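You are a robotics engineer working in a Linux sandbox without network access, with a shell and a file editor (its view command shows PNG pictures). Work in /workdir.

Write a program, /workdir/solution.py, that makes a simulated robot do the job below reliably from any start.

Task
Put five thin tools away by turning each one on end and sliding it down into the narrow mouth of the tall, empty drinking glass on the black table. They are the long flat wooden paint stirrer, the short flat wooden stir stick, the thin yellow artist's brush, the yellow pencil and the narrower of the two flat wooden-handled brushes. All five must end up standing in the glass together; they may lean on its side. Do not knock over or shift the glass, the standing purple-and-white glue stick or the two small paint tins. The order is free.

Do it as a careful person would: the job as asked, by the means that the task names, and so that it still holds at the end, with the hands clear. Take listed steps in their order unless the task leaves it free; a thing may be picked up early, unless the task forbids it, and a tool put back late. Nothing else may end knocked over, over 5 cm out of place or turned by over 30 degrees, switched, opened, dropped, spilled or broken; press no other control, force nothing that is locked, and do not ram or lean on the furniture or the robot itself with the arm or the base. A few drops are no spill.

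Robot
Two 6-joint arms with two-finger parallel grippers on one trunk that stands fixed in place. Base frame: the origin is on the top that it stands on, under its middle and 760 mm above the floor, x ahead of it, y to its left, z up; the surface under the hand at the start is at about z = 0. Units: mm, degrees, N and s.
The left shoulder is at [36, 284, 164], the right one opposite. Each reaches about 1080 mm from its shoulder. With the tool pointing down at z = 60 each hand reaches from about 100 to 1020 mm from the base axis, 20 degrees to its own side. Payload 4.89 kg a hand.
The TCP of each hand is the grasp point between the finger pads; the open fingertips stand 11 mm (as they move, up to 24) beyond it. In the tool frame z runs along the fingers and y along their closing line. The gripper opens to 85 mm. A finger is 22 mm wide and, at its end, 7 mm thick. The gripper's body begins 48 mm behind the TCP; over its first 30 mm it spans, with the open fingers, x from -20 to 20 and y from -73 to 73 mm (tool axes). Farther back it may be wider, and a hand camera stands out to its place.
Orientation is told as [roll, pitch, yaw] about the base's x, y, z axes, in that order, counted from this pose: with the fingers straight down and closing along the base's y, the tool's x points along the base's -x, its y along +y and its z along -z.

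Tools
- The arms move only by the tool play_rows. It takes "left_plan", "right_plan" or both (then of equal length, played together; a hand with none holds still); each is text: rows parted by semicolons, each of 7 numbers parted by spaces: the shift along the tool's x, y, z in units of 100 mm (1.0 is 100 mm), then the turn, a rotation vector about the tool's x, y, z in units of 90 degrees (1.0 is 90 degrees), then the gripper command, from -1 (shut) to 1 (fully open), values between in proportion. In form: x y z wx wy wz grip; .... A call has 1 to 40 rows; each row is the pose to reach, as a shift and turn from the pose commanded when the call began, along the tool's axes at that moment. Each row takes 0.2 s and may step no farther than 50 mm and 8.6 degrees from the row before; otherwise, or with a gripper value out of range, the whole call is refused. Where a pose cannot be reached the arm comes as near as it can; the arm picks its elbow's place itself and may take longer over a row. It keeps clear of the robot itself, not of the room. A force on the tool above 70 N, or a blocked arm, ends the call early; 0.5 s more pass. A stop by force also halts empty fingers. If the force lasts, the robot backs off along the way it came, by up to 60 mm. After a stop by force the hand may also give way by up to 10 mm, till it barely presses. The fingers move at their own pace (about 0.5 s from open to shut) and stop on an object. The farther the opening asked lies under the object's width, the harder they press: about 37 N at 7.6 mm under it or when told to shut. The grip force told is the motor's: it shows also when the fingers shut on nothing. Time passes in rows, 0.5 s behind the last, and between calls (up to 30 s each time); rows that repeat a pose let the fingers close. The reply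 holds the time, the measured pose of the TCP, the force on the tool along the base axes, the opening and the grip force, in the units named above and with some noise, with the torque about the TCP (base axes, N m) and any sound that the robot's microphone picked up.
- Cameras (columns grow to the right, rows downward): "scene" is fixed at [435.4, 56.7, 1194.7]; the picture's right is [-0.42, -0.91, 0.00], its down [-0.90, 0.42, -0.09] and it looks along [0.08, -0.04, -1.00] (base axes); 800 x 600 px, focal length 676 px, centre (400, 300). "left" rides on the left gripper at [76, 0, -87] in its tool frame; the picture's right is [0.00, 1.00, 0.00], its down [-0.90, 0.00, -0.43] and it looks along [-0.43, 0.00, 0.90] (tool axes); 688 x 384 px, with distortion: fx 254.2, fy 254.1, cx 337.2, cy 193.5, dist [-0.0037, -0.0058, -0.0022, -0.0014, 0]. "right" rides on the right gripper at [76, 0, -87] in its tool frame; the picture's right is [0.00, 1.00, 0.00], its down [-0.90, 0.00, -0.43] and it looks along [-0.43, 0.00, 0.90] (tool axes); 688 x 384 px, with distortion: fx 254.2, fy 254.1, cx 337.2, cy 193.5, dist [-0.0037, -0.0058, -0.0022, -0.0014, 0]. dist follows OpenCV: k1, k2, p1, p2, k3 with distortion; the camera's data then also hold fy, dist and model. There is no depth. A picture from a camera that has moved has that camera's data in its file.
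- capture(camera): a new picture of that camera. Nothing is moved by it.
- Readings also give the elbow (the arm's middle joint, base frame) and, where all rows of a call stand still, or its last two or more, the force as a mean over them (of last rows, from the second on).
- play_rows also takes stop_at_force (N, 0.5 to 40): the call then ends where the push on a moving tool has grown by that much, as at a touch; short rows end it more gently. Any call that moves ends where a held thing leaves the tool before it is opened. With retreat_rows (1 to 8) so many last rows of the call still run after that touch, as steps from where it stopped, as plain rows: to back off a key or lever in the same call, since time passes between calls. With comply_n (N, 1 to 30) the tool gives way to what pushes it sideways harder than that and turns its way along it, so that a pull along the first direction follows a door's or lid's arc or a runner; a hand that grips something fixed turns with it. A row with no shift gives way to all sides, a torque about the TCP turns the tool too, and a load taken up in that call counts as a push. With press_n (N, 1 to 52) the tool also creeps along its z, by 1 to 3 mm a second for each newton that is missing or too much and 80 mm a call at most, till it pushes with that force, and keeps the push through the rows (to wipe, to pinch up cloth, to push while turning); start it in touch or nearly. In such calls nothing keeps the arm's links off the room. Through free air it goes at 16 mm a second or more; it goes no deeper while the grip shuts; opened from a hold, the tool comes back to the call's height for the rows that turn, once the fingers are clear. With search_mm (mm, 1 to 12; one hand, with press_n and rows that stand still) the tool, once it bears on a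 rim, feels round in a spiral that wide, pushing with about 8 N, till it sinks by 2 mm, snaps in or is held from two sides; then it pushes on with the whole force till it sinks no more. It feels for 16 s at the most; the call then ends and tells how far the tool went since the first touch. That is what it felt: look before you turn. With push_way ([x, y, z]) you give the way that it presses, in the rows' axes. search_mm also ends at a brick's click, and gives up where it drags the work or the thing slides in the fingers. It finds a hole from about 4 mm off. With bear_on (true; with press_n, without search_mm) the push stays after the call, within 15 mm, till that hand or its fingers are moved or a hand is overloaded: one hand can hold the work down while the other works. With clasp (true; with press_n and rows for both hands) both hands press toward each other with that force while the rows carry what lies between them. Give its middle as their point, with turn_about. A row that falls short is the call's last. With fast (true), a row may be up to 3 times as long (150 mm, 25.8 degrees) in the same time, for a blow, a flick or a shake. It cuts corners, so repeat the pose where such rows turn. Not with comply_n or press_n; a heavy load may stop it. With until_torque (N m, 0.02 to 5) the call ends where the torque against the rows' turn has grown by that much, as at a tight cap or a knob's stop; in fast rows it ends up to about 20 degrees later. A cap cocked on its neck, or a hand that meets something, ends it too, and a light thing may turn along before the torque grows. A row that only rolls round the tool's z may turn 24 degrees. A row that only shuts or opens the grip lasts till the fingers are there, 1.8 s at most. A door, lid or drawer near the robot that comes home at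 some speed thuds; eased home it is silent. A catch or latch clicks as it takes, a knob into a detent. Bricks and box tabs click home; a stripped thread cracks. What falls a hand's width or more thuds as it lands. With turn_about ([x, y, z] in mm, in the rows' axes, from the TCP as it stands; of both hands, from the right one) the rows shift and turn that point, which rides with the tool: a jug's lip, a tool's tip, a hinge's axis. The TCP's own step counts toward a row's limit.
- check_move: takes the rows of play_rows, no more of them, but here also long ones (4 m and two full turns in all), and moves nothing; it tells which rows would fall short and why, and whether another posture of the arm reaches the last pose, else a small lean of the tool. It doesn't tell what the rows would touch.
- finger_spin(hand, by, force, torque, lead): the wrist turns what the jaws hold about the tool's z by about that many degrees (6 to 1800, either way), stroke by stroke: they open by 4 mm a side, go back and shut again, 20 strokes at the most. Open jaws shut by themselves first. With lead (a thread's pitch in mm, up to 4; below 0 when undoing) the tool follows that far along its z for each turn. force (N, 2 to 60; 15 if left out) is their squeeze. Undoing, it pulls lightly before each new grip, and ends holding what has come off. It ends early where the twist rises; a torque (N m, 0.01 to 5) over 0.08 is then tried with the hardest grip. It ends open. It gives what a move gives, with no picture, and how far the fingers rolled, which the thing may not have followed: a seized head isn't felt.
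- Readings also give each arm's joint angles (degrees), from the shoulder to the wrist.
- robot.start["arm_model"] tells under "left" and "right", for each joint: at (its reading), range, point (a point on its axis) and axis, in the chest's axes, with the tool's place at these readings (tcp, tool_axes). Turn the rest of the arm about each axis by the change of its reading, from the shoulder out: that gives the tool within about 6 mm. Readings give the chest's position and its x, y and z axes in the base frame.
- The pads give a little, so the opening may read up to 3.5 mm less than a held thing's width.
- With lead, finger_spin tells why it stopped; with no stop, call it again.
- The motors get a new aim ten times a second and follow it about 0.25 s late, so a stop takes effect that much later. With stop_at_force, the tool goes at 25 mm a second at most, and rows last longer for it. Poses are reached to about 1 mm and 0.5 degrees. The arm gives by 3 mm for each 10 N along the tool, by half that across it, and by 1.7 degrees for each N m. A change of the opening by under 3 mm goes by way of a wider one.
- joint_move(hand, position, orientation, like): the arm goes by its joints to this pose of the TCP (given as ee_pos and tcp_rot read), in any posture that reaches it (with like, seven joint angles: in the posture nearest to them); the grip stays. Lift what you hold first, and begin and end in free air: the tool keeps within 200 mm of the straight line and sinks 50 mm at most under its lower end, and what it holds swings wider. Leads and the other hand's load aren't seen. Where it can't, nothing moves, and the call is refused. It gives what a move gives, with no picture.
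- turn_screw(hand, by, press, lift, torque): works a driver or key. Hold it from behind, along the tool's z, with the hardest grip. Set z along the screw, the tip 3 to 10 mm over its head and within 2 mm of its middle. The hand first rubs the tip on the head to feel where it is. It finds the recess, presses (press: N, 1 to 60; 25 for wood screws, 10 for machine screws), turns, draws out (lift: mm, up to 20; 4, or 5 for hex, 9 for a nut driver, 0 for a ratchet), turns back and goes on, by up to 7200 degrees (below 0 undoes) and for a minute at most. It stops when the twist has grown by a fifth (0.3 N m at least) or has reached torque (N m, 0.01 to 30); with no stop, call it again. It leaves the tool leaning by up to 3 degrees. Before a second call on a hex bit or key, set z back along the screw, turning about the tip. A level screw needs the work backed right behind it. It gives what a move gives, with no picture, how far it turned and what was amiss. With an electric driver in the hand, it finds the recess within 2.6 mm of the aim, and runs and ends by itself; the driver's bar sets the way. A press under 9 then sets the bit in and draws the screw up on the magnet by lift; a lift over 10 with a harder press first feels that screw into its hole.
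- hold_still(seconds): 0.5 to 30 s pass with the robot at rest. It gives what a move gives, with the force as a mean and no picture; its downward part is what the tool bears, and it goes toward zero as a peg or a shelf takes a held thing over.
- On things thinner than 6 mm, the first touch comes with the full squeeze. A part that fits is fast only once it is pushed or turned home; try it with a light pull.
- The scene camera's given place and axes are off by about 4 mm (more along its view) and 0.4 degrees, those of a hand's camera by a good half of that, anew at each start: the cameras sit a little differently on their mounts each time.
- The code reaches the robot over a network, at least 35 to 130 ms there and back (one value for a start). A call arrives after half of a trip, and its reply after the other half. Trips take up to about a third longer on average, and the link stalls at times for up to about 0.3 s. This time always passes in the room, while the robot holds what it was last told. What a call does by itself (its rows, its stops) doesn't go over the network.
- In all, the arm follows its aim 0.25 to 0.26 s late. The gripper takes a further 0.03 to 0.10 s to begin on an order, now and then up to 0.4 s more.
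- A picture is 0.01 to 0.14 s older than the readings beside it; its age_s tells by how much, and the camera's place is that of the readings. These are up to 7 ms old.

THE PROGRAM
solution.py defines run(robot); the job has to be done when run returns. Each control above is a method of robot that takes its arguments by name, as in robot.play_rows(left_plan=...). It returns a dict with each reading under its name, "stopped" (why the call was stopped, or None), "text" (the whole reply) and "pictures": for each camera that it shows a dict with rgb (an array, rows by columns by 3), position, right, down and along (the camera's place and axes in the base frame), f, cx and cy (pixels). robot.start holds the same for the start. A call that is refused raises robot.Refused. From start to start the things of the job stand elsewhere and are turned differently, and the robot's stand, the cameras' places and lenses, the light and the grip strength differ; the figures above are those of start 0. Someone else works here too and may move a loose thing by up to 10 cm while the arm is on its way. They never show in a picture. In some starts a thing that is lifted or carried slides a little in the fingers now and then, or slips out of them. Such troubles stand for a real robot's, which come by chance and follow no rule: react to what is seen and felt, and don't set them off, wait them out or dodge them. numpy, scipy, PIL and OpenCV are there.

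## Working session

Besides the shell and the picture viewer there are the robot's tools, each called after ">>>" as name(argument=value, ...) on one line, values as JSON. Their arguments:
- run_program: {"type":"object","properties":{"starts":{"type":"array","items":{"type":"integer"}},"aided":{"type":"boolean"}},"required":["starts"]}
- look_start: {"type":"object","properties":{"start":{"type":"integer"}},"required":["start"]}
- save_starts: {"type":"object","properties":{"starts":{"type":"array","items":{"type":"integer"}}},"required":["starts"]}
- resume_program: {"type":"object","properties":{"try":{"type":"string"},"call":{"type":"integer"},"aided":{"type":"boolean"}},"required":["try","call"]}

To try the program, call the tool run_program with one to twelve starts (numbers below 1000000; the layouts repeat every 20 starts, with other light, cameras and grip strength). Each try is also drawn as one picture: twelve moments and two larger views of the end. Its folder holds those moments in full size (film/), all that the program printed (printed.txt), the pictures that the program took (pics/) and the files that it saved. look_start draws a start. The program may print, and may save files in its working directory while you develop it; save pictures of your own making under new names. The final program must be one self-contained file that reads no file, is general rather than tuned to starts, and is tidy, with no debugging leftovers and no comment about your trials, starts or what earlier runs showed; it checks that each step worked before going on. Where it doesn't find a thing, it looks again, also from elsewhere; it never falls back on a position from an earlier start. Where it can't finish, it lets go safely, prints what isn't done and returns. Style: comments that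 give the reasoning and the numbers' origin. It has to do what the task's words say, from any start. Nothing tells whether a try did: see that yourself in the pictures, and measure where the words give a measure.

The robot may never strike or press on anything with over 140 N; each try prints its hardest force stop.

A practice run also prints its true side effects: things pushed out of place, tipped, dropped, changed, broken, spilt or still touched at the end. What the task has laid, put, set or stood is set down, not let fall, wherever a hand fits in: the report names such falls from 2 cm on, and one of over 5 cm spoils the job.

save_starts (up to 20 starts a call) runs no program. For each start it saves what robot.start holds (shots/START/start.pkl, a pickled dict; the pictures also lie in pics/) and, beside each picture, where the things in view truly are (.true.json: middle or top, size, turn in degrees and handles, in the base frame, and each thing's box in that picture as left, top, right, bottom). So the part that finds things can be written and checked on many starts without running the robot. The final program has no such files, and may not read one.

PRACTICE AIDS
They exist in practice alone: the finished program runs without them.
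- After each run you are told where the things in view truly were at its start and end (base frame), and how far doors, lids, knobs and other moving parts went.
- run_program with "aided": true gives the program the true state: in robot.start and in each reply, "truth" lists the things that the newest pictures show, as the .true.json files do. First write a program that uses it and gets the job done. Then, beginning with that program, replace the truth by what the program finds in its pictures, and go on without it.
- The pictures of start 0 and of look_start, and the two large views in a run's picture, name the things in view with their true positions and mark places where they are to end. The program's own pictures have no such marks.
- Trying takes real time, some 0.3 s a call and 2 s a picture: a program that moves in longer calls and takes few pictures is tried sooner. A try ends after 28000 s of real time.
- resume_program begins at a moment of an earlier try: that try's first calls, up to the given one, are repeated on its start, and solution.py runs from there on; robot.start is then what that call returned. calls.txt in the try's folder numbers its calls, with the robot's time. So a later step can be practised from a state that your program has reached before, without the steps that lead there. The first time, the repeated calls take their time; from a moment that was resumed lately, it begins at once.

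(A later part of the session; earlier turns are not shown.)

```bash
cd /workdir; cat sec.sh lg.sh dev/foot.py dev/x2.py dev/x5.py dev/ed.py dev/ld.py; ls runs/017_start111 | head -30; cut -c1-220 runs/017_start111/log.txt | sed -n 1,140p
```

```text
#!/bin/bash
awk -v p="$2" '/=====/{on=($0~p)} on' /workdir/runs/$1/log.txt | grep -v "enamel\|^ \[\|calibrated\|round {" | sed 's/np.float64//g; s/np.int64//g; s/\(\.[0-9][0-9]\)[0-9]*/\1/g' | grep -v "   \. " | cut -c1-160
#!/bin/bash
# lg.sh run : short log
awk '!($1+0<70 && /TRUE/)' /workdir/runs/$1/log.txt | grep -v "   \. \|enamel\|^ \[\|calibrated\|round {" | sed 's/np.float64//g; s/\(\.[0-9][0-9]\)[0-9]*/\1/g' | cut -c1-200


# ======== development wrapper
import pickle, time, sys, traceback
np.set_printoptions(suppress=True, precision=2, linewidth=250)
_S = {'t': 0, 'truth': {}, 'n': 0, 'f': None, 'state': None, 'job': None}
_TN = {'stir stick': 'wooden stir stick', 'paint stirrer': 'wooden paint paddle', 'pencil': 'pencil', "artist's brush": 'yellow artist brush', 'narrow brush': 'narrow chip brush'}
def LOG(*a):
    if _S['f'] is None: _S['f'] = open('log.txt', 'w')
    print('%6.1f' % _S['t'], *a, file=_S['f'], flush=True)
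def DESC(tool, lie):
    t = _S['truth'].get(_TN.get(tool.name))
    s = f'mid {lie.at(tool.length/2).round(1)} yaw {bearing(lie.axis):.1f} tilt {np.degrees(np.arcsin(lie.axis[2])):.1f}'
    return s + (f"  || true {t['centre']} {t['yaw']} {t['tilt']}" if t else '')
class _Robot:
    def __init__(s, r):
        s.r = r; s.Refused = r.Refused; s.start = r.start; _S['state'] = r.start; s.note(r.start)
    def note(s, rep):
        for t in rep.get('truth', []) or []:
            if 'size' not in t or 'cap' in t['name']: continue
            if 'tin' in t['name']: t = dict(t, name='tin' + str(int(t['centre'][0] > 650)))
            o = _S['truth'].get(t['name'])
            if o is None or np.abs(np.array(o['centre']) - t['centre']).max() > 1.5:
                LOG('      TRUE', t['name'], t['centre'], t['yaw'], t['tilt'], t['foot_top_z'])
                _S['truth'][t['name']] = t
    def play_rows(s, **k):
        try: rep = s.r.play_rows(**k)
        except s.Refused as e:
            LOG('REFUSED', e); raise
        _S['t'] = rep['t']; _S['state'] = rep
        h = 'left' if 'left_plan' in k else 'right'
        fr = sys._getframe(1); names = []
        while fr and fr.f_code.co_name not in ('do', 'run', '_run'): names.append(fr.f_code.co_name); fr = fr.f_back
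        _S['n'] += 1
        snd = [l for l in rep['text'].split('\n') if 'sound' in l or 'heard' in l]
        LOG('   .', _S['n'], h[0], '<'.join(n for n in names if n not in ('play', 'follow', 'put_away')), k[h + '_plan'].count(';') + 1, rep[h + '_ee_pos'], rep[h + '_tcp_rot'], rep[h + '_opening'], rep[h + '_ft_force'], (rep['stopped'] or '')[:110], *snd)
        s.note(rep); return rep
    def capture(s, camera):
        rep = s.r.capture(camera=camera); _S['n'] += 1
        fr = sys._getframe(2)
        while fr.f_code.co_name in ('look_at', '<listcomp>', 'watch', 'look_round'): fr = fr.f_back
        j = _S['job']
        pk = lambda d: {n: (t in SLOTS or t is WIDE_BRUSH, l.foot, l.axis, l.across) for n, (t, l) in d.items()}
        know = dict(glass=j.room.glass, inside=pk(j.room.inside), lying=pk(j.room.lying), held=pk({j.hand.held[0].name: j.hand.held}) if j.hand.held else {}, mounts=[j.hand.mount.error, j.watcher.mount.error])
        st = {k: v for k, v in _S['state'].items() if k not in ('pictures', 'truth')}
        pickle.dump(dict(rep, state=st, know=know), open(f"{_S['n']:03d}_{fr.f_code.co_name}.pkl", 'wb'))
        s.note(rep); return rep
_init = Job.__init__
def _new_init(self, robot):
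    _init(self, robot); _S['job'] = self
Job.__init__ = _new_init
_run = run
def run(robot):
    t0 = time.time()
    try: _run(_Robot(robot))
    except Exception:
        LOG(traceback.format_exc()); print(traceback.format_exc()[-600:])
    LOG('real', time.time() - t0, 'cpu', time.process_time())

# fault injection: the gripper is opened on purpose while carrying
_pr = _Robot.play_rows
_F = {'done': set(), 'plan': None}
def _faulty(s, **k):
    j = _S['job']
    if _F['plan'] is None:
        r = np.random.default_rng(int(abs(sum(s.start['left_ee_pos']) * 10)) + FSEED)
        _F['plan'] = {t.name: (r.choice(['hover', 'hover', 'hover', 'entry']), r.uniform(0.35, 1.0)) for t in SLOTS if r.uniform() < 0.7}
        LOG('FAULTS', _F['plan'])
    if 'left_plan' in k and j.hand.held and j.hand.held[0].name in _F['plan'] and j.hand.held[0].name not in _F['done']:
        phase, share = _F['plan'][j.hand.held[0].name]
        fr = sys._getframe(1); names = []
        while fr: names.append(fr.f_code.co_name); fr = fr.f_back
        if (phase == 'hover' and 'hover' in names) or (phase == 'entry' and 'stand_in_glass' in names and 'hover' not in names):
            _F['done'].add(j.hand.held[0].name)
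            rows = k['left_plan'].split(';')
            _pr(s, left_plan=';'.join(rows[:max(1, int(share * len(rows)))]))
            LOG('INJECT', j.hand.held[0].name, phase, share)
            _pr(s, left_plan='0 0 0 0 0 0 0.3; 0 0 0 0 0 0 0.3; 0 0 0 0 0 0 0.3; 0 0 0 0 0 0 0.3')
            return _pr(s, left_plan='0 0 0 0 0 0 -1; 0 0 0 0 0 0 -1; 0 0 0 0 0 0 -1; 0 0 0 0 0 0 -1')
    return _pr(s, **k)
_Robot.play_rows = _faulty
FSEED = 0

# forced sideways slides of flat tools that lie on the table, and one forced clearing of the paint stirrer
_pg5 = plan_grasp; _slid5 = set(); _from = {}
def plan_grasp(room, arm, tool, lie, for_glass):
    caller = sys._getframe(1).f_code.co_name
    if tool.flat and lie.at(tool.length / 2)[2] < 12 and tool.name not in _slid5 and _S['force']:
        if caller == 'take':
            _from[tool.name] = lie; return None
        if caller == 'plan_slide':
            if abs((lie.foot - _from[tool.name].foot) @ lie.across) < 28: return None
            g = _pg5(room, arm, tool, lie, for_glass)
            if g: _slid5.add(tool.name)
            return g
    return _pg5(room, arm, tool, lie, for_glass)
_f5 = _Robot.play_rows
def _faulty5(s, **k):
    if _F['plan'] is None:
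        r = np.random.default_rng(int(abs(sum(s.start['left_ee_pos']) * 10)) + 11)
        names = r.choice([t.name for t in SLOTS], 3, replace=False)
        _F['plan'] = {n: (r.choice(['hover', 'hover', 'entry']), r.uniform(0.55, 1.0)) for n in names}
        _S['force'] = r.uniform() < 0.5
        LOG('FAULTS', _F['plan'], _S['force'])
    return _f5(s, **k)
_Robot.play_rows = _faulty5
def sub(path, old, new):
    path='/workdir/src/'+path
    s=open(path).read(); assert s.count(old)==1,(path,old[:60],s.count(old)); open(path,'w').write(s.replace(old,new))
def cut(path, a, b, new):
    path='/workdir/src/'+path
    s=open(path).read(); assert s.count(a)==1,(path,a,s.count(a)); i=s.index(a); j=s.index(b,i) if b else len(s); open(path,'w').write(s[:i]+new+s[j:])
A,B,C,D,E,F='a_geom.py b_view.py c_find.py d_arm.py e_plan.py f_job.py'.split()
import glob,pickle,sys,time
for f in sorted(glob.glob('/workdir/src/[a-f]_*.py')): exec(compile(open(f).read(),f,'exec'))
np.set_printoptions(suppress=True,precision=2,linewidth=200)
def rpy2R(a): return Rotation.from_euler('xyz',a,degrees=True).as_matrix()@HAND_DOWN
def load(run,cal=True):
    M={'left':Mount(),'right':Mount()}; V=[]
    for f in sorted(glob.glob(run+'/[0-9]*.pkl'),key=lambda f:int(f.split('/')[-1].split('_')[0])):
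        r=pickle.load(open(f,'rb')); h,c=list(r['pictures'].items())[0]
        if h=='scene': continue
        s=r['state']; v=View(c,(np.array(s[h+'_ee_pos']),rpy2R(s[h+'_tcp_rot'])),s[h+'_opening'],M[h])
        v.tag=f.split('/')[-1][:-4]; v.hand=h; v.truth={t['name']:t for t in r.get('truth',[])}; V.append(v)
    import os
    if cal:
        if os.path.exists('/workdir/cache/'+run.split('/')[-1]+'.npy'):
            for m,e in zip(M.values(),np.load('/workdir/cache/'+run.split('/')[-1]+'.npy')): m.adjust(e)
        else:
            t=time.time(); n=calibrate([v for v in V if 'survey' in v.tag][:16],list(M.values())); print('cal',n,[m.error for m in M.values()],time.time()-t)
            try: np.save('/workdir/cache/'+run.split('/')[-1]+'.npy',[m.error for m in M.values()])
            except OSError: pass
    return V
def save(name,ims,cols):
    ims=[np.clip(i if i.ndim==3 else np.dstack([i]*3),0,255).astype(np.uint8) for i in ims]
    h=max(i.shape[0] for i in ims); w=max(i.shape[1] for i in ims)
    M=np.zeros((h*((len(ims)+cols-1)//cols),w*cols,3),np.uint8)
    for k,i in enumerate(ims): M[k//cols*h:k//cols*h+i.shape[0],k%cols*w:k%cols*w+i.shape[1]]=i
    cv2.imwrite('/workdir/pics/'+name,M[...,::-1])
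LOG=print
DESC=lambda t,l: describe(t,l)
TN={STICK:'wooden stir stick',PADDLE:'wooden paint paddle',PENCIL:'pencil',ARTIST_BRUSH:'yellow artist brush',NARROW_BRUSH:'narrow chip brush'}
def describe(tool,lie): return f'mid {lie.at(tool.length/2).round(1)} yaw {bearing(lie.axis):.1f} tilt {np.degrees(np.arcsin(lie.axis[2])):.1f}'
def draw(v,tool,lie,im,sc=1,col=(0,255,0)):
    for s,sd in zip(tool.stations,tool.sides):
        q=(v.project(lie.at(s)+lie.across*sd*tool.half_width(s))[0]+.5)*sc-.5; cv2.circle(im,(int(q[0]),int(q[1])),1,col,-1)
BY={t.name:t for t in list(SLOTS)+[WIDE_BRUSH]}
def know(run,v):
    k=pickle.load(open(run+'/'+v.tag+'.pkl','rb'))['know']
    un=lambda d:{n:((BY[n] if b else BY[n].upended),Lie(f,a,c)) for n,(b,f,a,c) in d.items()}
    return dict(k,inside=un(k['inside']),lying=un(k['lying']),held=un(k['held']))
def tru(vs,name):
    for v in vs[::-1]:
        t=v.truth.get(TN[BY[name]])
        if t: return f"|| {t['centre']} {t['yaw']} {t['tilt']}"
class FakeRobot:
    def __init__(s,n):
        s.start=pickle.load(open(f'/workdir/shots/{n%20}/start.pkl','rb'))
def world(run,v,rounds=None):
    """Job state as it was at view v"""
    n=int(run.split('start')[-1]); job=Job(FakeRobot(n)); k=know(run,v)
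    st=pickle.load(open(run+'/'+v.tag+'.pkl','rb'))['state']
    for a in (job.hand,job.watcher): a.note(st)
    job.room.glass=k['glass']; job.room.lying=k['lying']; job.room.inside=k['inside']
    job.hand.held=list(k['held'].values())[0] if k['held'] else None
    line=[l for l in open(run+'/log.txt') if ' round {' in l][0]
    job.room.round=eval(line.split(' round ')[1].replace('array','np.array'))
    return job
003_survey.pkl
005_survey.pkl
007_survey.pkl
009_survey.pkl
011_survey.pkl
014_survey.pkl
016_survey.pkl
018_survey.pkl
020_survey.pkl
022_survey.pkl
024_survey.pkl
026_survey.pkl
028_survey.pkl
030_find_glass.pkl
032_find_glass.pkl
034_find_glass.pkl
036_find_glass.pkl
038_find_glass.pkl
040_find_glass.pkl
042_examine.pkl
044_examine.pkl
048_take.pkl
058_take.pkl
061_glass_has_stayed.pkl
063_measure_hold.pkl
064_measure_hold.pkl
073_look_into_glass.pkl
075_look_into_glass.pkl
077_look_into_glass.pkl
080_search.pkl
   0.0       TRUE wooden paint paddle [500.0, 230.0, 74.0] -90.0 0 [72.0, 76.0]
   0.0       TRUE tall glass [580.0, 120.0, 75.0] -90.0 0 [0.0, 150.0]
   0.0       TRUE round display stand [604.0, -166.0, 34.0] -90.0 0 [0.0, 68.0]
   0.0       TRUE yellow artist brush [375.0, -164.0, 42.0] 0.0 26 [-1.0, 86.0]
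   0.0       TRUE pencil [666.0, 230.0, 4.0] -1.0 0 [0.0, 8.0]
   0.0       TRUE narrow chip brush [382.0, -188.0, 46.0] -6.0 26 [-1.0, 94.0]
   0.0       TRUE wooden stir stick [830.0, 50.0, 73.0] -90.0 0 [72.0, 74.0]
   0.0       TRUE glue stick [960.0, 182.0, 49.0] 95.0 0 [0.0, 97.0]
   0.0       TRUE tin0 [500.0, 230.0, 36.0] -90.0 0 [0.0, 72.0]
   0.0       TRUE brown jar lid [661.0, -140.0, 185.0] -89.0 0 [178.0, 192.0]
   0.0       TRUE gold glitter paint bottle [565.0, -57.0, 107.0] -93.0 0 [61.0, 153.0]
   0.0 FAULTS {np.str_('narrow brush'): (np.str_('hover'), 0.6883060080219605), np.str_('paint stirrer'): (np.str_('entry'), 0.7212598462726587), np.str_('pencil'): (np.str_('hover'), 0.9006140888497408)} True
   4.0    . 1 l _faulty<_faulty5<swing<travel<park<survey 17 [330.6, 470.7, 401.1] [0.0, 0.0, 0.0] 85.2 [-0.3, 0.2, -0.2] 
   6.8    . 2 r _faulty<_faulty5<swing<travel<survey 11 [326.5, -199.1, 292.6] [0.0, 0.0, 0.0] 85.3 [-0.7, 0.2, -0.2] 
   6.8       TRUE wide chip brush [386.0, -232.0, 43.0] -10.0 29 [-6.0, 92.0]
   6.8       TRUE clear mixing tub [543.0, -167.0, 94.0] -90.0 0 [61.0, 127.0]
  12.2    . 4 r _faulty<_faulty5<swing<travel<survey 23 [419.3, -254.6, 312.7] [-0.1, -0.1, 89.9] 85.3 [-0.2, -0.1, 0.9] 
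  12.2       TRUE pearl paint bottle [586.0, -268.0, 107.0] -86.0 0 [61.0, 153.0]
  15.9    . 6 r _faulty<_faulty5<swing<travel<survey 15 [710.2, -165.9, 328.4] [0.0, -10.0, 70.1] 85.3 [-0.6, 0.4, -0.2] 
  15.9       TRUE base paint jar [661.0, -140.0, 125.0] -89.0 0 [61.0, 189.0]
  23.9    . 8 r _faulty<_faulty5<swing<travel<survey 36 [409.9, -107.7, 280.2] [0.0, 9.8, -79.8] 85.3 [-1.1, 0.2, 0.9] 
  23.9       TRUE silver glitter paint bottle [589.0, -88.0, 107.0] -76.0 0 [61.0, 153.0]
  29.4    . 10 r _faulty<_faulty5<swing<travel<survey 23 [361.2, -124.2, 219.9] [0.2, 25.2, 9.7] 85.3 [-0.3, 0.4, -0.5] 
  34.5    . 12 r _faulty<_faulty5<swing<travel<park<survey 22 [331.4, -469.5, 400.9] [0.0, -0.3, 0.4] 85.3 [-0.4, 0.6, 0.0] 
  34.5       TRUE old picture on canvas [365.0, 485.0, 9.0] -90.0 0 [0.0, 17.0]
  34.5       TRUE rinsing jar [500.0, -630.0, 58.0] -90.0 0 [0.0, 115.0]
  37.7    . 13 l _faulty<_faulty5<swing<travel<survey 13 [475.4, 329.8, 310.4] [0.0, 0.0, 0.0] 85.2 [0.1, 0.2, 0.6] 
  37.7       TRUE gold paint cup [585.0, 370.0, 22.0] -90.0 0 [0.0, 45.0]
  37.7       TRUE silver paint cup [585.0, 470.0, 22.0] -90.0 0 [0.0, 45.0]
  37.7       TRUE glitter paint cup [685.0, 400.0, 22.0] -90.0 0 [0.0, 45.0]
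  37.7       TRUE pearl paint cup [585.0, 570.0, 22.0] -90.0 0 [0.0, 45.0]
  37.7       TRUE glue cup [685.0, 520.0, 22.0] -90.0 0 [0.0, 45.0]
  41.0    . 15 l _faulty<_faulty5<swing<travel<survey 13 [723.8, 342.1, 313.0] [0.1, 0.1, 9.8] 85.2 [-0.3, 0.3, -1.4] 
  46.7    . 17 l _faulty<_faulty5<swing<travel<survey 25 [801.8, 255.4, 294.3] [0.2, 0.1, -89.6] 85.2 [0.3, -0.2, 0.8] 
  46.7       TRUE tin1 [830.0, 50.0, 36.0] -90.0 0 [0.0, 72.0]
  51.8    . 19 l _faulty<_faulty5<swing<travel<survey 21 [806.5, 64.4, 309.5] [-0.1, -9.9, -10.0] 85.2 [0.0, 0.5, 0.5] 
  56.7    . 21 l _faulty<_faulty5<swing<travel<survey 21 [620.3, 101.0, 299.4] [0.1, 9.9, -90.1] 85.2 [-0.9, -0.1, -0.8] 
  65.2    . 23 l _faulty<_faulty5<swing<travel<survey 38 [585.4, 70.9, 313.8] [0.2, 0.0, 69.8] 85.2 [1.0, 0.5, -0.3] 
  69.5    . 25 l _faulty<_faulty5<swing<travel<survey 18 [495.8, 80.0, 312.8] [-0.2, -0.2, 0.2] 85.2 [-0.4, -0.4, 0.0] 
  72.8    . 27 l _faulty<_faulty5<swing<travel<survey 13 [352.3, -109.9, 280.9] [-0.1, 10.1, -29.8] 85.2 [0.4, 0.4, 0.2] 
  72.8 calibrated [1.09 0.5  1.06 0.04 0.82 0.24] [-0.02 -2.63 -3.63  1.03  0.7  -0.89]
  72.8 round {'stand': [array([ 606., -164.])], 'cup': [array([586., 370.]), array([688., 400.]), array([588., 470.]), array([688., 520.]), array([588., 568.])], 'tin': [array([500., 230.]), array([830.,  50.])], 'glue':
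  86.0    . 29 l _faulty<_faulty5<swing<travel<look_at<look_round<find_glass<survey 27 [541.1, 424.9, 247.5] [0.2, -4.8, -0.6] 85.2 [0.1, 0.6, -0.1] 
  89.1    . 31 l _faulty<_faulty5<swing<travel<look_at<look_round<find_glass<survey 11 [576.6, 389.7, 225.8] [25.9, 15.8, 8.2] 85.2 [-0.1, -1.2, -0.2] 
  92.9    . 33 l _faulty<_faulty5<swing<travel<look_at<look_round<find_glass<survey 15 [576.6, 461.4, 226.7] [-26.2, 16.5, -7.9] 85.2 [-0.1, 1.0, -0.2] 
  92.9 glass [521.16 419.56] -0.007302688900381327
  97.5    . 35 l _faulty<_faulty5<swing<travel<look_at<look_round<find_glass<survey 18 [588.7, 120.1, 246.0] [0.4, -5.0, -0.1] 85.2 [0.7, -0.2, 0.2] 
 100.5    . 37 l _faulty<_faulty5<swing<travel<look_at<look_round<find_glass<survey 11 [626.3, 83.7, 225.9] [25.8, 16.4, 7.7] 85.2 [-1.3, 0.0, 0.0] 
 104.2    . 39 l _faulty<_faulty5<swing<travel<look_at<look_round<find_glass<survey 15 [626.7, 154.8, 226.3] [-26.2, 16.1, -7.8] 85.2 [-0.1, -0.5, -1.4] 
 104.2 glass [580.79 119.88] 0.469066858291626
 104.2 spot stir stick 0.67 False mid [829.8  50.1  73.4] yaw -90.3 tilt 0.3  || true [830.0, 50.0, 73.0] -90.0 0
 104.2 spot paint stirrer 0.61 False mid [499.9 230.2  73.5] yaw 90.1 tilt -0.0  || true [500.0, 230.0, 74.0] -90.0 0
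 104.2 spot pencil 0.59 False mid [665.6 230.4   7.3] yaw -0.9 tilt 1.3  || true [666.0, 230.0, 4.0] -1.0 0
 104.2 spot artist's brush 0.53 False mid [ 374.9 -163.9   41.9] yaw 0.6 tilt 28.3  || true [375.0, -164.0, 42.0] 0.0 26
 104.2 spot narrow brush 0.27 False mid [829.4  95.9  74.6] yaw 90.2 tilt -0.3  || true [382.0, -188.0, 46.0] -6.0 26
 104.2 spot narrow brush 0.26 False mid [830.   72.5  75.4] yaw 88.8 tilt -0.1  || true [382.0, -188.0, 46.0] -6.0 26
 104.2 spot narrow brush 0.22 True mid [501.8 201.5  76.2] yaw 91.4 tilt 0.1  || true [382.0, -188.0, 46.0] -6.0 26
 104.2 spot narrow brush 0.22 True mid [496.9 201.3  72. ] yaw 88.9 tilt 0.1  || true [382.0, -188.0, 46.0] -6.0 26
 104.2 ===== stir stick
 127.0    . 41 l _faulty<_faulty5<swing<travel<look_at<examine<take 26 [784.2, 86.9, 163.3] [-27.3, 10.7, 84.1] 85.2 [-0.2, 0.1, 0.0] 
 131.6    . 43 l _faulty<_faulty5<swing<travel<look_at<examine<take 19 [842.8, 107.0, 164.5] [27.3, 10.6, 135.2] 85.2 [0.4, 0.3, 0.8] 
 131.6 close stir stick 0.66 roll 2 mid [830.3  49.8  72.8] yaw -90.0 tilt 0.3  || true [830.0, 50.0, 73.0] -90.0 0
 131.6 grasp True False (False, 62, np.float64(150.0), 10, 6, False) 10 roll 0 cover 13.1 drop 8.4 (np.float64(20.416836409415456), np.float64(49.39504080900689))
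 133.7    . 45 l _faulty<_faulty5<grip<take 3 [842.8, 107.0, 164.5] [27.3, 10.6, 135.2] 29.8 [-0.3, 0.0, 0.3] 
 137.2    . 46 l _faulty<_faulty5<swing<travel<take 14 [830.0, 126.6, 129.0] [0.0, 28.2, 90.2] 29.8 [-0.2, 0.1, 0.0] 
 138.2    . 47 l _faulty<_faulty5<line<take 2 [829.9, 126.4, 109.8] [0.0, 28.2, 89.7] 29.8 [0.4, -0.3, -0.5] 
 138.2 last look 0.23 0.22 [-0.37 -0.61 -0.01  0.05 -0.61  0.  ]
 138.2 final lie mid [830.2  49.8  72.8] yaw 89.9 tilt -0.3  || true [830.0, 50.0, 73.0] -90.0 0
 139.6    . 49 l _faulty<_faulty5<line<close_on<take 2 [831.0, 125.9, 107.0] [0.0, 28.2, 89.7] 29.8 [-0.4, 0.0, -0.2] 
 140.6    . 50 l _faulty<_faulty5<line<settle<close_on<take 2 [830.4, 127.0, 107.4] [0.2, 28.5, 90.1] 29.8 [0.2, 0.2, 0.5] 
 141.6    . 51 l _faulty<_faulty5<line<settle<close_on<take 2 [830.4, 127.0, 107.2] [0.2, 28.4, 90.1] 29.8 [0.4, 0.3, 0.3] 
 142.5    . 52 l _faulty<_faulty5<line<settle<close_on<take 2 [829.8, 126.0, 106.1] [-0.6, 28.2, 89.8] 29.8 [0.4, 0.7, 0.1] 
 143.5    . 53 l _faulty<_faulty5<line<settle<close_on<take 2 [830.5, 126.9, 107.0] [0.2, 28.4, 89.6] 29.8 [0.3, 0.1, 0.3] 
 147.8    . 54 l _faulty<_faulty5<feel<close_on<take 19 [830.9, 126.5, 88.8] [-0.1, 28.0, 90.0] 29.8 [-0.1, 0.1, -0.2] 
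 147.8 down [ 0.08 -0.58  0.02] [-0.1  0.1 -0.2]
 149.2    . 55 l _faulty<_faulty5<grip<close_on<take 3 [830.9, 126.6, 88.9] [-0.1, 28.0, 90.0] 18.1 [0.1, -0.6, 0.8] 
 149.2 shut 18.1 18.0 [ 0.1 -0.6  0.8]
 150.1    . 56 l _faulty<_faulty5<line<take 2 [830.6, 127.7, 114.4] [0.0, 28.0, 90.0] 18.1 [0.4, 0.0, 0.5] 
 150.1       TRUE wooden stir stick [830.0, 51.0, 99.0] -91.0 1 [97.0, 101.0]
 150.1 way out [0. 0. 0.]
 151.3    . 57 l _faulty<_faulty5<line<take 3 [830.4, 126.1, 138.4] [0.0, 28.0, 90.0] 18.1 [-0.6, -0.6, -0.1] 
 151.3       TRUE wooden stir stick [830.0, 49.0, 123.0] -91.0 1 [121.0, 125.0]
 151.3 way in 0.0 ab [[13.   -0.  ]
 [21.98 -0.  ]] drop 8.4 az -30
 159.5    . 59 l _faulty<_faulty5<swing<travel<hover<stand_in_glass 35 [594.8, 111.2, 327.7] [-0.3, -58.4, -29.4] 18.1 [-0.1, 0.7, 0.2] 
 159.5       TRUE wooden stir stick [605.0, 106.0, 250.0] 144.0 86 [175.0, 325.0]
 165.8    . 60 r _faulty<_faulty5<swing<travel<look_at<look_round<glass_has_stayed<stand_in_glass 28 [561.1, -69.7, 311.6] [-0.1, 0.1, -30.0] 85.3 [-1.2, 0.3, 0.1] 
 165.8 glass check 0.44 [1.96 0.99] [np.float64(308.0)]
 171.8    . 62 r _faulty<_faulty5<swing<travel<look_at<watch<measure_hold<stand_in_glass 25 [506.5, -4.1, 327.0] [0.1, -28.0, 59.4] 85.3 [0.4, 0.0, 0.0] 
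 171.8 in hand 0.33 [0.24, 0.45] [-1.05  1.04  2.72 -1.03 -0.04  0.88] mid [603.5 106.5 248.6] yaw -34.0 tilt 85.7  || true [605.0, 106.0, 250.0] 144.0 86
 171.8 way in 0.0 ab [[13.   -0.  ]
 [21.98 -0.  ]] drop 7.5 az -30
 174.8    . 65 l _faulty<_faulty5<line<stand_in_glass 2 [596.6, 111.2, 314.8] [-0.2, -59.2, -29.7] 18.1 [0.4, -0.2, 0.3] 
 174.8       TRUE wooden stir stick [607.0, 106.0, 237.0] 143.0 86 [162.0, 312.0]
 175.7    . 66 l _faulty<_faulty5<line<settle<stand_in_glass 2 [596.6, 111.2, 314.8] [-1.2, -59.2, -28.9] 18.1 [0.1, -0.4, 0.1] 
 176.7    . 67 l _faulty<_faulty5<line<settle<stand_in_glass 2 [595.9, 111.8, 314.8] [-1.2, -59.2, -28.9] 18.1 [0.3, 0.3, -0.5] 
 182.4    . 68 l _faulty<_faulty5<feel<stand_in_glass 19 [588.2, 116.3, 185.0] [-0.2, -59.2, -29.7] 18.1 [-0.7, 0.5, 0.3] 
 182.4       TRUE wooden stir stick [599.0, 111.0, 108.0] 143.0 86 [33.0, 183.0]
 184.8    . 69 l _faulty<_faulty5<feel<stand_in_glass 9 [587.2, 115.6, 174.6] [-0.8, -59.2, -29.5] 18.1 [-0.9, 0.5, 0.5] 
 184.8       TRUE wooden stir stick [597.0, 110.0, 97.0] 147.0 86 [22.0, 172.0]
 184.8 inserted [-0.08 -0.61  7.34] [-0.9  0.5  0.5] mid [596.2 110.3  96.2] yaw -30.2 tilt 86.2  || true [597.0, 110.0, 97.0] 147.0 86
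 186.1    . 70 l _faulty<_faulty5<grip<let_go<stand_in_glass 3 [587.2, 115.6, 174.6] [-0.8, -59.2, -29.5] 25.0 [0.9, -0.6, 0.4] 
 186.1       TRUE wooden stir stick [599.0, 109.0, 89.0] 148.0 86 [14.0, 164.0]
 187.3    . 71 l _faulty<_faulty5<line<stand_in_glass 3 [546.1, 139.3, 202.3] [-0.8, -59.2, -29.5] 25.0 [0.4, -1.0, -0.3] 
 190.9    . 72 l _faulty<_faulty5<swing<travel<look_at<look_into_glass 12 [531.7, 149.4, 250.7] [-0.2, -21.8, -30.0] 84.8 [1.1, -0.1, 0.1] 
 192.5    . 74 r _faulty<_faulty5<swing<travel<look_at<watch<look_into_glass 4 [507.8, -1.7, 328.5] [0.1, -28.0, 59.9] 85.3 [0.2, -0.3, 0.1] 
 196.1    . 76 l _faulty<_faulty5<swing<travel<look_at<look_into_glass 13 [634.6, 188.3, 233.6] [-34.9, 4.1, -32.9] 84.8 [0.0, -0.5, 0.6] 
 196.1 glass after [580.7 120.9] 0.49105149507522583
 196.1 newcomer stir stick 0.46 False mid [597.8 109.6  90.8] yaw -36.0 tilt 85.8  || true [599.0, 109.0, 89.0] 148.0 86
 196.1 ===== narrow brush
 203.1    . 78 r _faulty<_faulty5<swing<travel<park<take 29 [329.4, -468.6, 400.1] [-0.2, -0.1, -0.2] 85.3 [-0.4, -0.4, 0.5] 
 207.1    . 79 l _faulty<_faulty5<swing<travel<look_at<look_round<search<find_lost<examine<take 16 [508.5, 120.0, 238.1] [0.0, -11.9, 0.1] 84.8 [-0.1, -0.2, 0.9] 
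 210.6    . 81 l _faulty<_faulty5<swing<travel<look_at<look_round<search<find_lost<examine<take 13 [613.1, 6.3, 262.3] [25.7, 13.5, 6.4] 84.8 [-0.4, -0.2, 0.5] 
 214.4    . 83 l _faulty<_faulty5<swing<travel<look_at<look_round<search<find_lost<examine<take 15 [614.5, 213.9, 225.3] [-26.1, 13.5, -6.6] 84.8 [-0.7, -1.4, -0.2] 
 219.4    . 85 l _faulty<_faulty5<swing<travel<look_at<look_round<search<find_lost<examine<take 21 [579.6, 126.2, 247.4] [-0.1, 5.1, -79.9] 84.8 [0.4, 0.6, -0.4] 
 219.4 spot narrow brush 0.17 True mid [502.9 202.8  71.6] yaw 91.3 tilt 0.5  || true [382.0, -188.0, 46.0] -6.0 26
 219.4 spot narrow brush 0.17 False mid [500.4 198.9  91.8] yaw 88.2 tilt 11.8  || true [382.0, -188.0, 46.0] -6.0 26
 219.4 spot narrow brush 0.16 False mid [500.5 193.7  39.2] yaw 90.2 tilt -20.0  || true [382.0, -188.0, 46.0] -6.0 26
 219.4 spot narrow brush 0.16 False mid [504.5 203.6  51.7] yaw 82.9 tilt -13.4  || true [382.0, -188.0, 46.0] -6.0 26
 231.6    . 87 l _faulty<_faulty5<swing<travel<park<survey<search<find_lost<examine<take 27 [330.8, 469.7, 399.4] [-0.1, -0.3, 0.0] 84.8 [0.3, 0.0, -1.0] 
 236.2    . 88 r _faulty<_faulty5<swing<travel<survey<search<find_lost<examine<take 18 [299.7, -154.4, 290.8] [0.0, 0.1, 0.2] 85.3 [0.5, 0.3, 0.6] 
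 242.1    . 90 r _faulty<_faulty5<swing<travel<survey<search<find_lost<examine<take 23 [392.2, -211.5, 309.3] [-0.1, -0.4, 89.9] 85.3 [0.0, 0.1, -0.1] 
 246.1    . 92 r _faulty<_faulty5<swing<travel<survey<search<find_lost<examine<take 15 [683.4, -119.7, 323.5] [0.0, -9.8, 70.0] 85.3 [-1.3, -0.2, 0.5] 
 254.5    . 94 r _faulty<_faulty5<swing<travel<survey<search<find_lost<examine<take 36 [387.5, -65.0, 276.7] [0.1, 10.0, -80.1] 85.3 [-0.2, 0.8, 0.0] 
 260.3    . 96 r _faulty<_faulty5<swing<travel<survey<search<find_lost<examine<take 23 [334.9, -79.4, 216.4] [-0.2, 24.9, 9.8] 85.3 [-0.4, 0.3, 0.0] 
 265.9    . 98 r _faulty<_faulty5<swing<travel<park<survey<search<find_lost<examine<take 24 [331.7, -469.1, 399.8] [0.1, -0.1, 0.3] 85.3 [-0.1, -0.2, -0.8] 
 268.9    . 99 l _faulty<_faulty5<swing<travel<survey<search<find_lost<examine<take 11 [450.8, 373.1, 314.4] [0.0, 0.1, 0.0] 84.8 [-0.6, 0.0, 0.0] 
 272.5    . 101 l _faulty<_faulty5<swing<travel<survey<search<find_lost<examine<take 13 [701.8, 386.9, 315.4] [0.1, 0.1, 10.0] 84.8 [0.3, 0.7, -0.8] 
 278.5    . 103 l _faulty<_faulty5<swing<travel<survey<search<find_lost<examine<take 25 [774.4, 295.0, 292.9] [0.1, 0.1, -89.7] 84.8 [-0.6, 0.2, 0.0] 
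 283.8    . 105 l _faulty<_faulty5<swing<travel<survey<search<find_lost<examine<take 21 [781.7, 107.8, 309.2] [0.0, -9.9, -10.4] 84.8 [-1.0, -0.5, -0.1] 
 289.1    . 107 l _faulty<_faulty5<swing<travel<survey<search<find_lost<examine<take 21 [595.0, 142.5, 301.0] [0.0, 9.9, -89.8] 84.8 [-0.1, -2.0, 0.8] 
 298.1    . 109 l _faulty<_faulty5<swing<travel<survey<search<find_lost<examine<take 38 [562.1, 114.6, 313.4] [0.1, -0.4, 69.7] 84.8 [-0.6, 0.0, 0.0] 
 302.8    . 111 l _faulty<_faulty5<swing<travel<survey<search<find_lost<examine<take 18 [471.2, 122.0, 314.6] [-0.4, -0.2, 0.5] 84.8 [0.1, -0.5, -1.0] 
 306.4    . 113 l _faulty<_faulty5<swing<travel<survey<search<find_lost<examine<take 13 [327.0, -66.1, 282.2] [0.1, 10.1, -30.4] 84.8 [0.2, 0.4, 0.5] 
 306.4 calibrated [0.54 0.99 1.07 0.32 0.71 0.24] [-0.72 -2.75 -3.85  1.26  0.75 -1.  ]
 306.4 round {'stand': [array([ 604., -162.])], 'cup': [array([586., 370.]), array([686., 402.]), array([586., 470.]), array([686., 520.]), array([584., 564.])], 'tin': [array([830.,  50.]), array([500., 230.])], 'glue':
 306.4 spot paint stirrer 0.61 False mid [500.3 230.3  74. ] yaw 90.1 tilt -0.1  || true [500.0, 230.0, 74.0] -90.0 0
 306.4 spot pencil 0.6 False mid [665.7 230.4   5.4] yaw -0.9 tilt 0.4  || true [666.0, 230.0, 4.0] -1.0 0
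 306.4 spot artist's brush 0.55 False mid [ 375.1 -163.6   42.7] yaw 0.8 tilt 28.2  || true [375.0, -164.0, 42.0] 0.0 26
 306.4 spot narrow brush 0.41 False mid [ 382.1 -187.8   46.3] yaw -5.8 tilt 26.3  || true [382.0, -188.0, 46.0] -6.0 26
```

```bash
cd /workdir; sed 's/_faulty<_faulty5<//; s/np.float64//g' runs/017_start111/log.txt | awk '$1+0>306' | grep -v "look_at\|survey\|calibrated\|round {\|^ \[" | sed 's/\(\.[0-9][0-9]\)[0-9]*/\1/g' | cut -c1-200 | sed -n 1,170p
```

```text
 306.4 spot paint stirrer 0.61 False mid [500.3 230.3  74. ] yaw 90.1 tilt -0.1  || true [500.0, 230.0, 74.0] -90.0 0
 306.4 spot pencil 0.6 False mid [665.7 230.4   5.4] yaw -0.9 tilt 0.4  || true [666.0, 230.0, 4.0] -1.0 0
 306.4 spot artist's brush 0.55 False mid [ 375.1 -163.6   42.7] yaw 0.8 tilt 28.2  || true [375.0, -164.0, 42.0] 0.0 26
 306.4 spot narrow brush 0.41 False mid [ 382.1 -187.8   46.3] yaw -5.8 tilt 26.3  || true [382.0, -188.0, 46.0] -6.0 26
 306.4 wide 0.38 mid [ 386.  -232.4   45.1] yaw -9.9 tilt 23.4 [-0.02  0.91  0.41]
 342.9 close narrow brush 0.43 roll 8 mid [ 381.8 -187.7   46.7] yaw -5.7 tilt 25.4  || true [382.0, -188.0, 46.0] -6.0 26
 342.9 close artist's brush 0.54 roll 0 mid [ 374.8 -163.3   42.4] yaw 0.3 tilt 27.2  || true [375.0, -164.0, 42.0] 0.0 26
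 342.9 close wide brush 0.36 roll 21 mid [ 386.1 -231.6   44.3] yaw -9.7 tilt 23.0
 342.9 grasp False True (False, 90, np.int64(98), 3.5, 2, False) 3.5 roll 0 cover 22.0 drop 63.0 ((1.62), (29.57))
 359.8    . 119 l grip<take 3 [398.3, -220.4, 170.3] [13.5, 6.2, -4.4] 20.0 [1.0, -0.7, 0.2] 
 362.9    . 120 l swing<travel<take 11 [347.6, -185.3, 98.5] [0.1, -25.6, -5.5] 20.0 [0.5, 0.0, -0.1] 
 363.8    . 121 l line<take 2 [353.8, -184.4, 79.5] [0.1, -25.6, -5.5] 20.0 [-0.3, -0.2, 0.1] 
 363.8 last look 0.37 0.37 [ 0.02  0.34  0.05 -0.   -0.26 -0.03]
 363.8 final lie mid [ 381.8 -187.7   46.8] yaw -5.8 tilt 25.3  || true [382.0, -188.0, 46.0] -6.0 26
 365.2    . 123 l line<close_on<take 2 [359.0, -185.8, 72.0] [0.3, -25.1, -6.1] 20.0 [0.3, -0.1, 0.4] 
 366.1    . 124 l line<settle<close_on<take 2 [359.7, -185.1, 72.3] [-0.2, -24.9, -5.9] 20.0 [0.0, 0.0, 0.4] 
 367.1    . 125 l line<settle<close_on<take 2 [358.9, -185.7, 71.8] [0.1, -25.6, -6.0] 20.0 [-0.2, -0.5, -0.5] 
 370.1    . 126 l feel<close_on<take 12 [365.0, -186.0, 60.8] [0.3, -25.1, -5.6] 20.0 [0.2, -0.7, 0.4] 
 370.1       TRUE yellow artist brush [375.0, -162.0, 42.0] -1.0 26 [-1.0, 86.0]
 370.1 down [ 0.69  0.02 -0.64] [ 0.2 -0.7  0.4]
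 371.4    . 127 l grip<close_on<take 3 [364.7, -186.4, 60.9] [-0.2, -24.9, -5.4] 17.9 [-0.1, -0.3, 0.8] 
 371.4 shut 17.9 16.32 [-0.1 -0.3  0.8]
 372.4    . 128 l line<take 2 [353.3, -185.9, 82.2] [0.1, -25.2, -5.6] 17.9 [-1.0, -0.5, -0.2] 
 372.4       TRUE narrow chip brush [371.0, -188.0, 68.0] -6.0 27 [20.0, 116.0]
 372.4 way out [-121.24   70.      0.  ]
 374.6    . 129 l line<take 8 [232.1, -115.1, 107.7] [0.1, -25.2, -5.6] 17.9 [-0.2, 0.5, 0.2] 
 374.6       TRUE narrow chip brush [249.0, -117.0, 93.0] -6.0 27 [45.0, 141.0]
 374.6 lay down mid [346. -12.   3.] yaw 74.4 tilt 0.0  || true [249.0, -117.0, 93.0] -6.0 27
 380.5    . 131 l swing<travel<lay_down 22 [344.5, -21.6, 69.4] [0.0, 0.4, 74.3] 17.9 [1.0, -0.8, 0.1] 
 380.5       TRUE narrow chip brush [347.0, -12.0, 49.0] 74.0 5 [42.0, 56.0]
 382.4    . 132 l feel<lay_down 7 [341.9, -21.0, 36.1] [0.0, 0.4, 74.3] 17.9 [-0.3, 0.9, -0.3] 
 382.4       TRUE narrow chip brush [345.0, -12.0, 16.0] 74.0 5 [9.0, 23.0]
 384.8    . 133 l feel<lay_down 12 [343.4, -21.3, 25.9] [0.0, 0.4, 74.3] 17.9 [-0.5, 0.3, -0.1] stopped in row 9 (left hand): the force on the tool changed by as much as was asked; the commanded pose 
 384.8       TRUE narrow chip brush [346.0, -12.0, 6.0] 74.0 5 [-1.0, 12.0]
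 384.8 laid True [-0.05 -0.14  1.83] [-0.5  0.3 -0.1]
 385.7    . 134 l line<lay_down 2 [343.2, -21.5, 26.8] [0.0, 0.4, 74.8] 17.9 [0.4, 0.1, -0.6] 
 387.1    . 135 l grip<let_go<lay_down 3 [343.2, -21.5, 26.8] [0.0, 0.4, 74.8] 30.7 [-0.3, 0.9, 0.3] 
 388.2    . 136 l line<lay_down 3 [342.7, -21.0, 76.8] [0.0, 0.4, 74.8] 30.7 [-0.5, -0.6, -0.2] 
 395.3 close narrow brush 0.41 roll -1 mid [346.  -10.4   4.3] yaw 74.8 tilt -0.0  || true [346.0, -12.0, 6.0] 74.0 5
 395.3 slide [ 2.62  9.65 27.  ] 0.0 [-38.6   10.48   0.  ]
 400.6    . 141 l grip<slide_free<take 3 [410.3, 4.0, 114.0] [27.3, 10.6, 79.6] 0.0 [-0.2, -0.2, -0.9] 
 405.8    . 142 l swing<travel<slide_free<take 21 [323.5, -94.7, 71.4] [-0.1, 0.4, 0.3] 0.0 [-0.6, 1.0, 0.0] 
 406.8    . 143 l line<slide_free<take 2 [323.6, -94.7, 43.3] [0.0, -0.3, -0.2] 0.0 [0.4, -0.1, 0.4] 
 407.7    . 144 l line<settle<slide_free<take 2 [322.8, -94.1, 43.3] [0.0, -0.3, -0.2] 0.0 [0.7, 0.2, 0.5] 
 408.7    . 145 l line<settle<slide_free<take 2 [323.6, -94.9, 44.2] [0.3, 0.2, 0.3] 0.0 [-0.7, -0.3, -0.2] 
 409.6    . 146 l line<settle<slide_free<take 2 [322.7, -94.4, 44.2] [-0.2, 0.0, 0.0] 0.0 [-0.7, -0.2, 0.0] 
 413.6    . 147 l feel<slide_free<take 21 [323.4, -94.6, 30.4] [-0.2, 0.0, 0.0] 0.0 [0.0, -0.1, 1.5] stopped in row 17 (left hand): the force on the tool changed by as much as was asked; the commanded
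 413.6       TRUE narrow chip brush [346.0, -12.0, 4.0] 75.0 1 [-1.0, 10.0]
 419.1    . 148 l slide_free<take 25 [285.2, -84.0, 30.6] [-0.2, -0.1, -0.1] 0.0 [0.7, 0.9, 4.8] 
 419.1       TRUE yellow artist brush [362.0, -159.0, 39.0] -2.0 24 [-1.0, 79.0]
 419.1       TRUE narrow chip brush [309.0, -1.0, 5.0] 76.0 1 [-1.0, 11.0]
 419.1       TRUE wide chip brush [377.0, -234.0, 40.0] -13.0 27 [-6.0, 85.0]
 420.3    . 149 l line<slide_free<take 3 [285.8, -83.9, 68.8] [-0.2, 0.0, 0.0] 0.0 [0.1, 0.3, -1.1] 
 420.3       TRUE narrow chip brush [311.0, 0.0, 5.0] 78.0 1 [0.0, 11.0]
 429.3 close narrow brush 0.4 roll 1 mid [311.8   1.8   4.4] yaw 78.3 tilt 0.2  || true [311.0, 0.0, 5.0] 78.0 1
 429.3 grasp True True (False, 76, np.int64(162), 3.5, 6, False) 2.5 roll 0 cover 19.3 drop 0.0 ((138.56), (23.79))
 431.3    . 154 l grip<take 3 [372.1, 16.9, 113.3] [27.7, 10.7, 80.8] 42.9 [0.7, -1.5, 0.5] 
 433.8    . 155 l swing<travel<take 9 [323.9, 61.2, 66.5] [-0.1, 13.9, 77.9] 42.9 [0.3, 0.0, 0.2] 
 434.7    . 156 l line<take 2 [323.6, 60.2, 48.4] [-0.1, 13.9, 78.4] 42.9 [-0.5, -0.6, 0.5] 
 434.7 last look 0.36 0.34 [-0.82 -0.45  0.    0.05 -0.64 -0.  ]
 434.7 final lie mid [311.4   1.3   3. ] yaw 77.9 tilt 0.0  || true [311.0, 0.0, 5.0] 78.0 1
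 436.0    . 158 l line<close_on<take 2 [323.8, 60.3, 38.0] [0.1, 14.2, 78.1] 42.9 [-0.6, -1.6, 0.3] 
 437.0    . 159 l line<settle<close_on<take 2 [323.6, 60.3, 36.8] [0.1, 14.2, 78.1] 42.9 [-0.1, -0.9, 0.2] 
 440.2    . 160 l feel<close_on<take 15 [324.3, 60.4, 26.0] [0.1, 14.2, 78.1] 42.9 [0.0, 0.7, 1.2] stopped in row 14 (left hand): the force on the tool changed by as much as was asked; the commanded p
 440.2 down [ 0.36 -0.26 -0.45] [0.  0.7 1.2]
 441.8    . 161 l grip<close_on<take 3 [324.5, 61.0, 27.2] [0.1, 13.9, 78.1] 31.9 [-1.7, -0.1, 6.1] 
 441.8 shut 31.9 31.0 [-1.7 -0.1  6.1]
 442.7    . 162 l line<take 2 [324.5, 60.1, 50.5] [0.0, 13.9, 78.1] 31.9 [0.2, -0.3, -0.2] 
 442.7       TRUE narrow chip brush [312.0, 0.0, 29.0] 78.0 1 [24.0, 34.0]
 442.7 way out [0. 0. 0.]
 443.9    . 163 l line<take 3 [323.5, 60.8, 75.1] [0.0, 13.9, 78.1] 31.9 [-0.1, -0.5, -0.7] 
 443.9       TRUE narrow chip brush [311.0, 1.0, 54.0] 78.0 1 [48.0, 59.0]
 443.9 way in 0.0 ab [[ 4.    0.  ]
 449.7    . 165 l swing<travel<hover<stand_in_glass 24 [559.2, 89.5, 287.8] [-37.6, -50.5, 10.2] 31.9 [0.0, 0.1, -0.9] 
 449.7       TRUE narrow chip brush [550.0, 66.0, 228.0] 28.0 72 [136.0, 320.0]
 449.7 INJECT narrow brush hover 0.68
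 451.3    . 166 l swing<travel<hover<stand_in_glass 4 [559.1, 89.4, 287.6] [-37.6, -50.5, 10.2] 55.6 [-0.1, -0.6, 0.6]  heard: thud
 451.3       TRUE narrow chip brush [596.0, 40.0, 4.0] -5.0 0 [0.0, 8.0]
 453.0    . 167 l swing<travel<hover<stand_in_glass 4 [559.1, 89.4, 287.6] [-37.6, -50.5, 10.2] 0.0 [0.4, -0.8, 0.3] 
 453.0 SETBACK it slipped out of the fingers
 470.0 spot narrow brush 0.53 False mid [596.6  39.9   4.9] yaw -5.0 tilt 0.3  || true [596.0, 40.0, 4.0] -5.0 0
 470.0 wide 0.23 mid [651.2 -19.6  13.2] yaw -4.4 tilt 2.5 [0.02 0.69 0.72]
 470.0 ===== narrow brush
 483.6 close narrow brush 0.49 roll 3 mid [596.7  39.5   4.8] yaw -4.9 tilt -0.0  || true [596.0, 40.0, 4.0] -5.0 0
 483.6 slide [ 9.96 -0.85 27.  ] 0.0 [-39.85   3.41   0.  ]
 497.9    . 180 l grip<slide_free<take 3 [582.1, -23.1, 259.7] [13.8, 5.8, -3.5] 0.0 [-0.5, 0.1, -0.1] 
 503.3    . 181 l swing<travel<slide_free<take 23 [509.2, 48.9, 69.2] [-0.2, 0.0, -80.2] 0.0 [-0.2, -0.3, -0.2] 
 504.2    . 182 l line<slide_free<take 2 [509.9, 46.9, 43.8] [-0.1, -0.1, -79.7] 0.0 [0.0, 0.7, 0.1] 
 508.3    . 183 l feel<slide_free<take 20 [510.7, 46.4, 30.8] [-0.1, -0.1, -80.2] 0.0 [0.5, 0.1, 1.6] stopped in row 18 (left hand): the force on the tool changed by as much as was asked; the commande
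 513.8    . 184 l slide_free<take 25 [470.1, 49.5, 30.4] [0.0, -0.2, -80.2] 0.0 [0.5, 0.7, 3.3] 
 513.8       TRUE narrow chip brush [558.0, 42.0, 4.0] -5.0 1 [-1.0, 9.0]
 515.0    . 185 l line<slide_free<take 3 [470.1, 49.5, 69.1] [-0.1, -0.1, -80.2] 0.0 [0.2, 0.1, -0.5] 
 515.0       TRUE yellow artist brush [360.0, -159.0, 38.0] -2.0 23 [-1.0, 78.0]
 524.0 close narrow brush 0.51 roll 4 mid [558.9  42.1   4.4] yaw -4.7 tilt -1.0  || true [558.0, 42.0, 4.0] -5.0 1
 524.0 grasp False False (False, 50, (176.0), 3.5, 6, False) 2.5 roll 0 cover 11.2 drop 0.0 ((41.94), (9.89))
 529.6    . 190 l grip<take 3 [542.0, -18.9, 262.0] [13.6, 5.8, -3.5] 30.7 [0.4, -0.1, -0.4] 
 538.8    . 191 l swing<travel<take 40 [474.2, 47.8, 255.0] [1.4, 39.6, 177.3] 30.7 [-0.4, 0.4, -0.5] 
 541.3    . 192 l swing<travel<take 10 [473.8, 51.6, 67.8] [0.2, 40.0, 175.5] 30.7 [-0.1, -0.8, -1.0] 
 542.2    . 193 l line<take 2 [473.0, 48.9, 48.0] [-0.5, 40.1, 174.6] 30.7 [0.2, 0.5, -0.7] 
 542.2 last look 0.54 0.52 [-0.15 -0.88  0.   -0.09 -0.17  0.  ]
 542.2 final lie mid [558.6  41.7   3. ] yaw 175.1 tilt 0.0  || true [558.0, 42.0, 4.0] -5.0 1
 543.5    . 195 l line<close_on<take 2 [473.2, 49.1, 36.0] [0.2, 39.9, 175.6] 30.7 [-0.5, 0.6, 0.2] 
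 544.5    . 196 l line<settle<close_on<take 2 [472.7, 48.1, 36.1] [0.1, 39.9, 175.0] 30.7 [-0.4, 0.3, -0.9] 
 545.4    . 197 l line<settle<close_on<take 2 [472.7, 48.1, 36.1] [0.2, 39.9, 175.0] 30.7 [0.2, 0.1, -0.5] 
 546.4    . 198 l line<settle<close_on<take 2 [473.2, 49.3, 36.2] [-0.2, 40.1, 175.1] 30.7 [-0.3, 0.1, 0.1] 
 549.4    . 199 l feel<close_on<take 15 [472.7, 48.9, 26.7] [-0.2, 40.1, 175.1] 30.7 [0.1, -0.8, 1.5] stopped in row 13 (left hand): the force on the tool changed by as much as was asked; the commande
 549.4 down [0.17 0.21 0.74] [ 0.1 -0.8  1.5]
 551.0    . 200 l grip<close_on<take 3 [472.6, 48.4, 27.0] [-0.1, 40.2, 174.9] 1.7 [0.5, 0.0, 2.1] 
 551.0       TRUE yellow artist brush [358.0, -159.0, 38.0] -2.0 23 [-1.0, 77.0]
 551.0       TRUE narrow chip brush [572.0, -4.0, 7.0] -32.0 13 [-3.0, 16.0]
 551.0 shut 1.7 19.35 [0.5 0.  2.1]
 551.9    . 201 l line<take 2 [473.3, 50.0, 50.3] [0.0, 40.1, 174.9] 1.7 [0.1, 0.1, -2.0] 
 551.9       TRUE narrow chip brush [574.0, -2.0, 13.0] -32.0 3 [5.0, 21.0]
 551.9 way out [0. 0. 0.]
 553.1    . 202 l line<take 3 [473.5, 49.9, 75.5] [0.0, 40.2, 174.9] 1.7 [0.7, 0.5, 0.6] 
 553.1       TRUE narrow chip brush [578.0, -3.0, 7.0] -33.0 12 [-3.0, 16.0]
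 553.1 SETBACK there is no free place to lay it down
 553.1 SETBACK there is no free place to lay it down
 553.1 SETBACK there is no free place to lay it down
 553.1 SETBACK there is no free place to lay it down
 553.1 SETBACK there is no free place to lay it down
 553.1 SETBACK there is no free place to lay it down
 553.1 SETBACK there is no free place to lay it down
 553.1 SETBACK there is no free place to lay it down
 553.1 SETBACK there is no free place to lay it down
 553.1 SETBACK there is no free place to lay it down
 553.1 SETBACK there is no free place to lay it down
 553.1 SETBACK there is no free place to lay it down
 553.1 SETBACK there is no free place to lay it down
 553.1 SETBACK there is no free place to lay it down
 553.1 SETBACK there is no free place to lay it down
 553.1 SETBACK there is no free place to lay it down
 553.1 SETBACK there is no free place to lay it down
 553.1 SETBACK there is no free place to lay it down
 553.1 SETBACK there is no free place to lay it down
 553.1 SETBACK there is no free place to lay it down
 553.1 SETBACK there is no free place to lay it down
 553.1 SETBACK there is no free place to lay it down
 553.1 SETBACK there is no free place to lay it down
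 553.1 SETBACK there is no free place to lay it down
 553.1 SETBACK there is no free place to lay it down
 553.1 SETBACK there is no free place to lay it down
 553.1 SETBACK there is no free place to lay it down
 553.1 SETBACK there is no free place to lay it down
 553.1 SETBACK there is no free place to lay it down
 553.1 SETBACK there is no free place to lay it down
 553.1 SETBACK there is no free place to lay it down
 553.1 SETBACK there is no free place to lay it down
 553.1 SETBACK there is no free place to lay it down
 553.1 SETBACK there is no free place to lay it down
 553.1 SETBACK there is no free place to lay it down
 553.1 SETBACK there is no free place to lay it down
 553.1 SETBACK there is no free place to lay it down
 553.1 SETBACK there is no free place to lay it down
 553.1 SETBACK there is no free place to lay it down
 553.1 SETBACK there is no free place to lay it down
 553.1 SETBACK there is no free place to lay it down
 553.1 SETBACK there is no free place to lay it down
 553.1 SETBACK there is no free place to lay it down
 553.1 REFUSED the controller broke the call off; the robot may have moved
 553.1 real 2602.89 cpu 379.22
```

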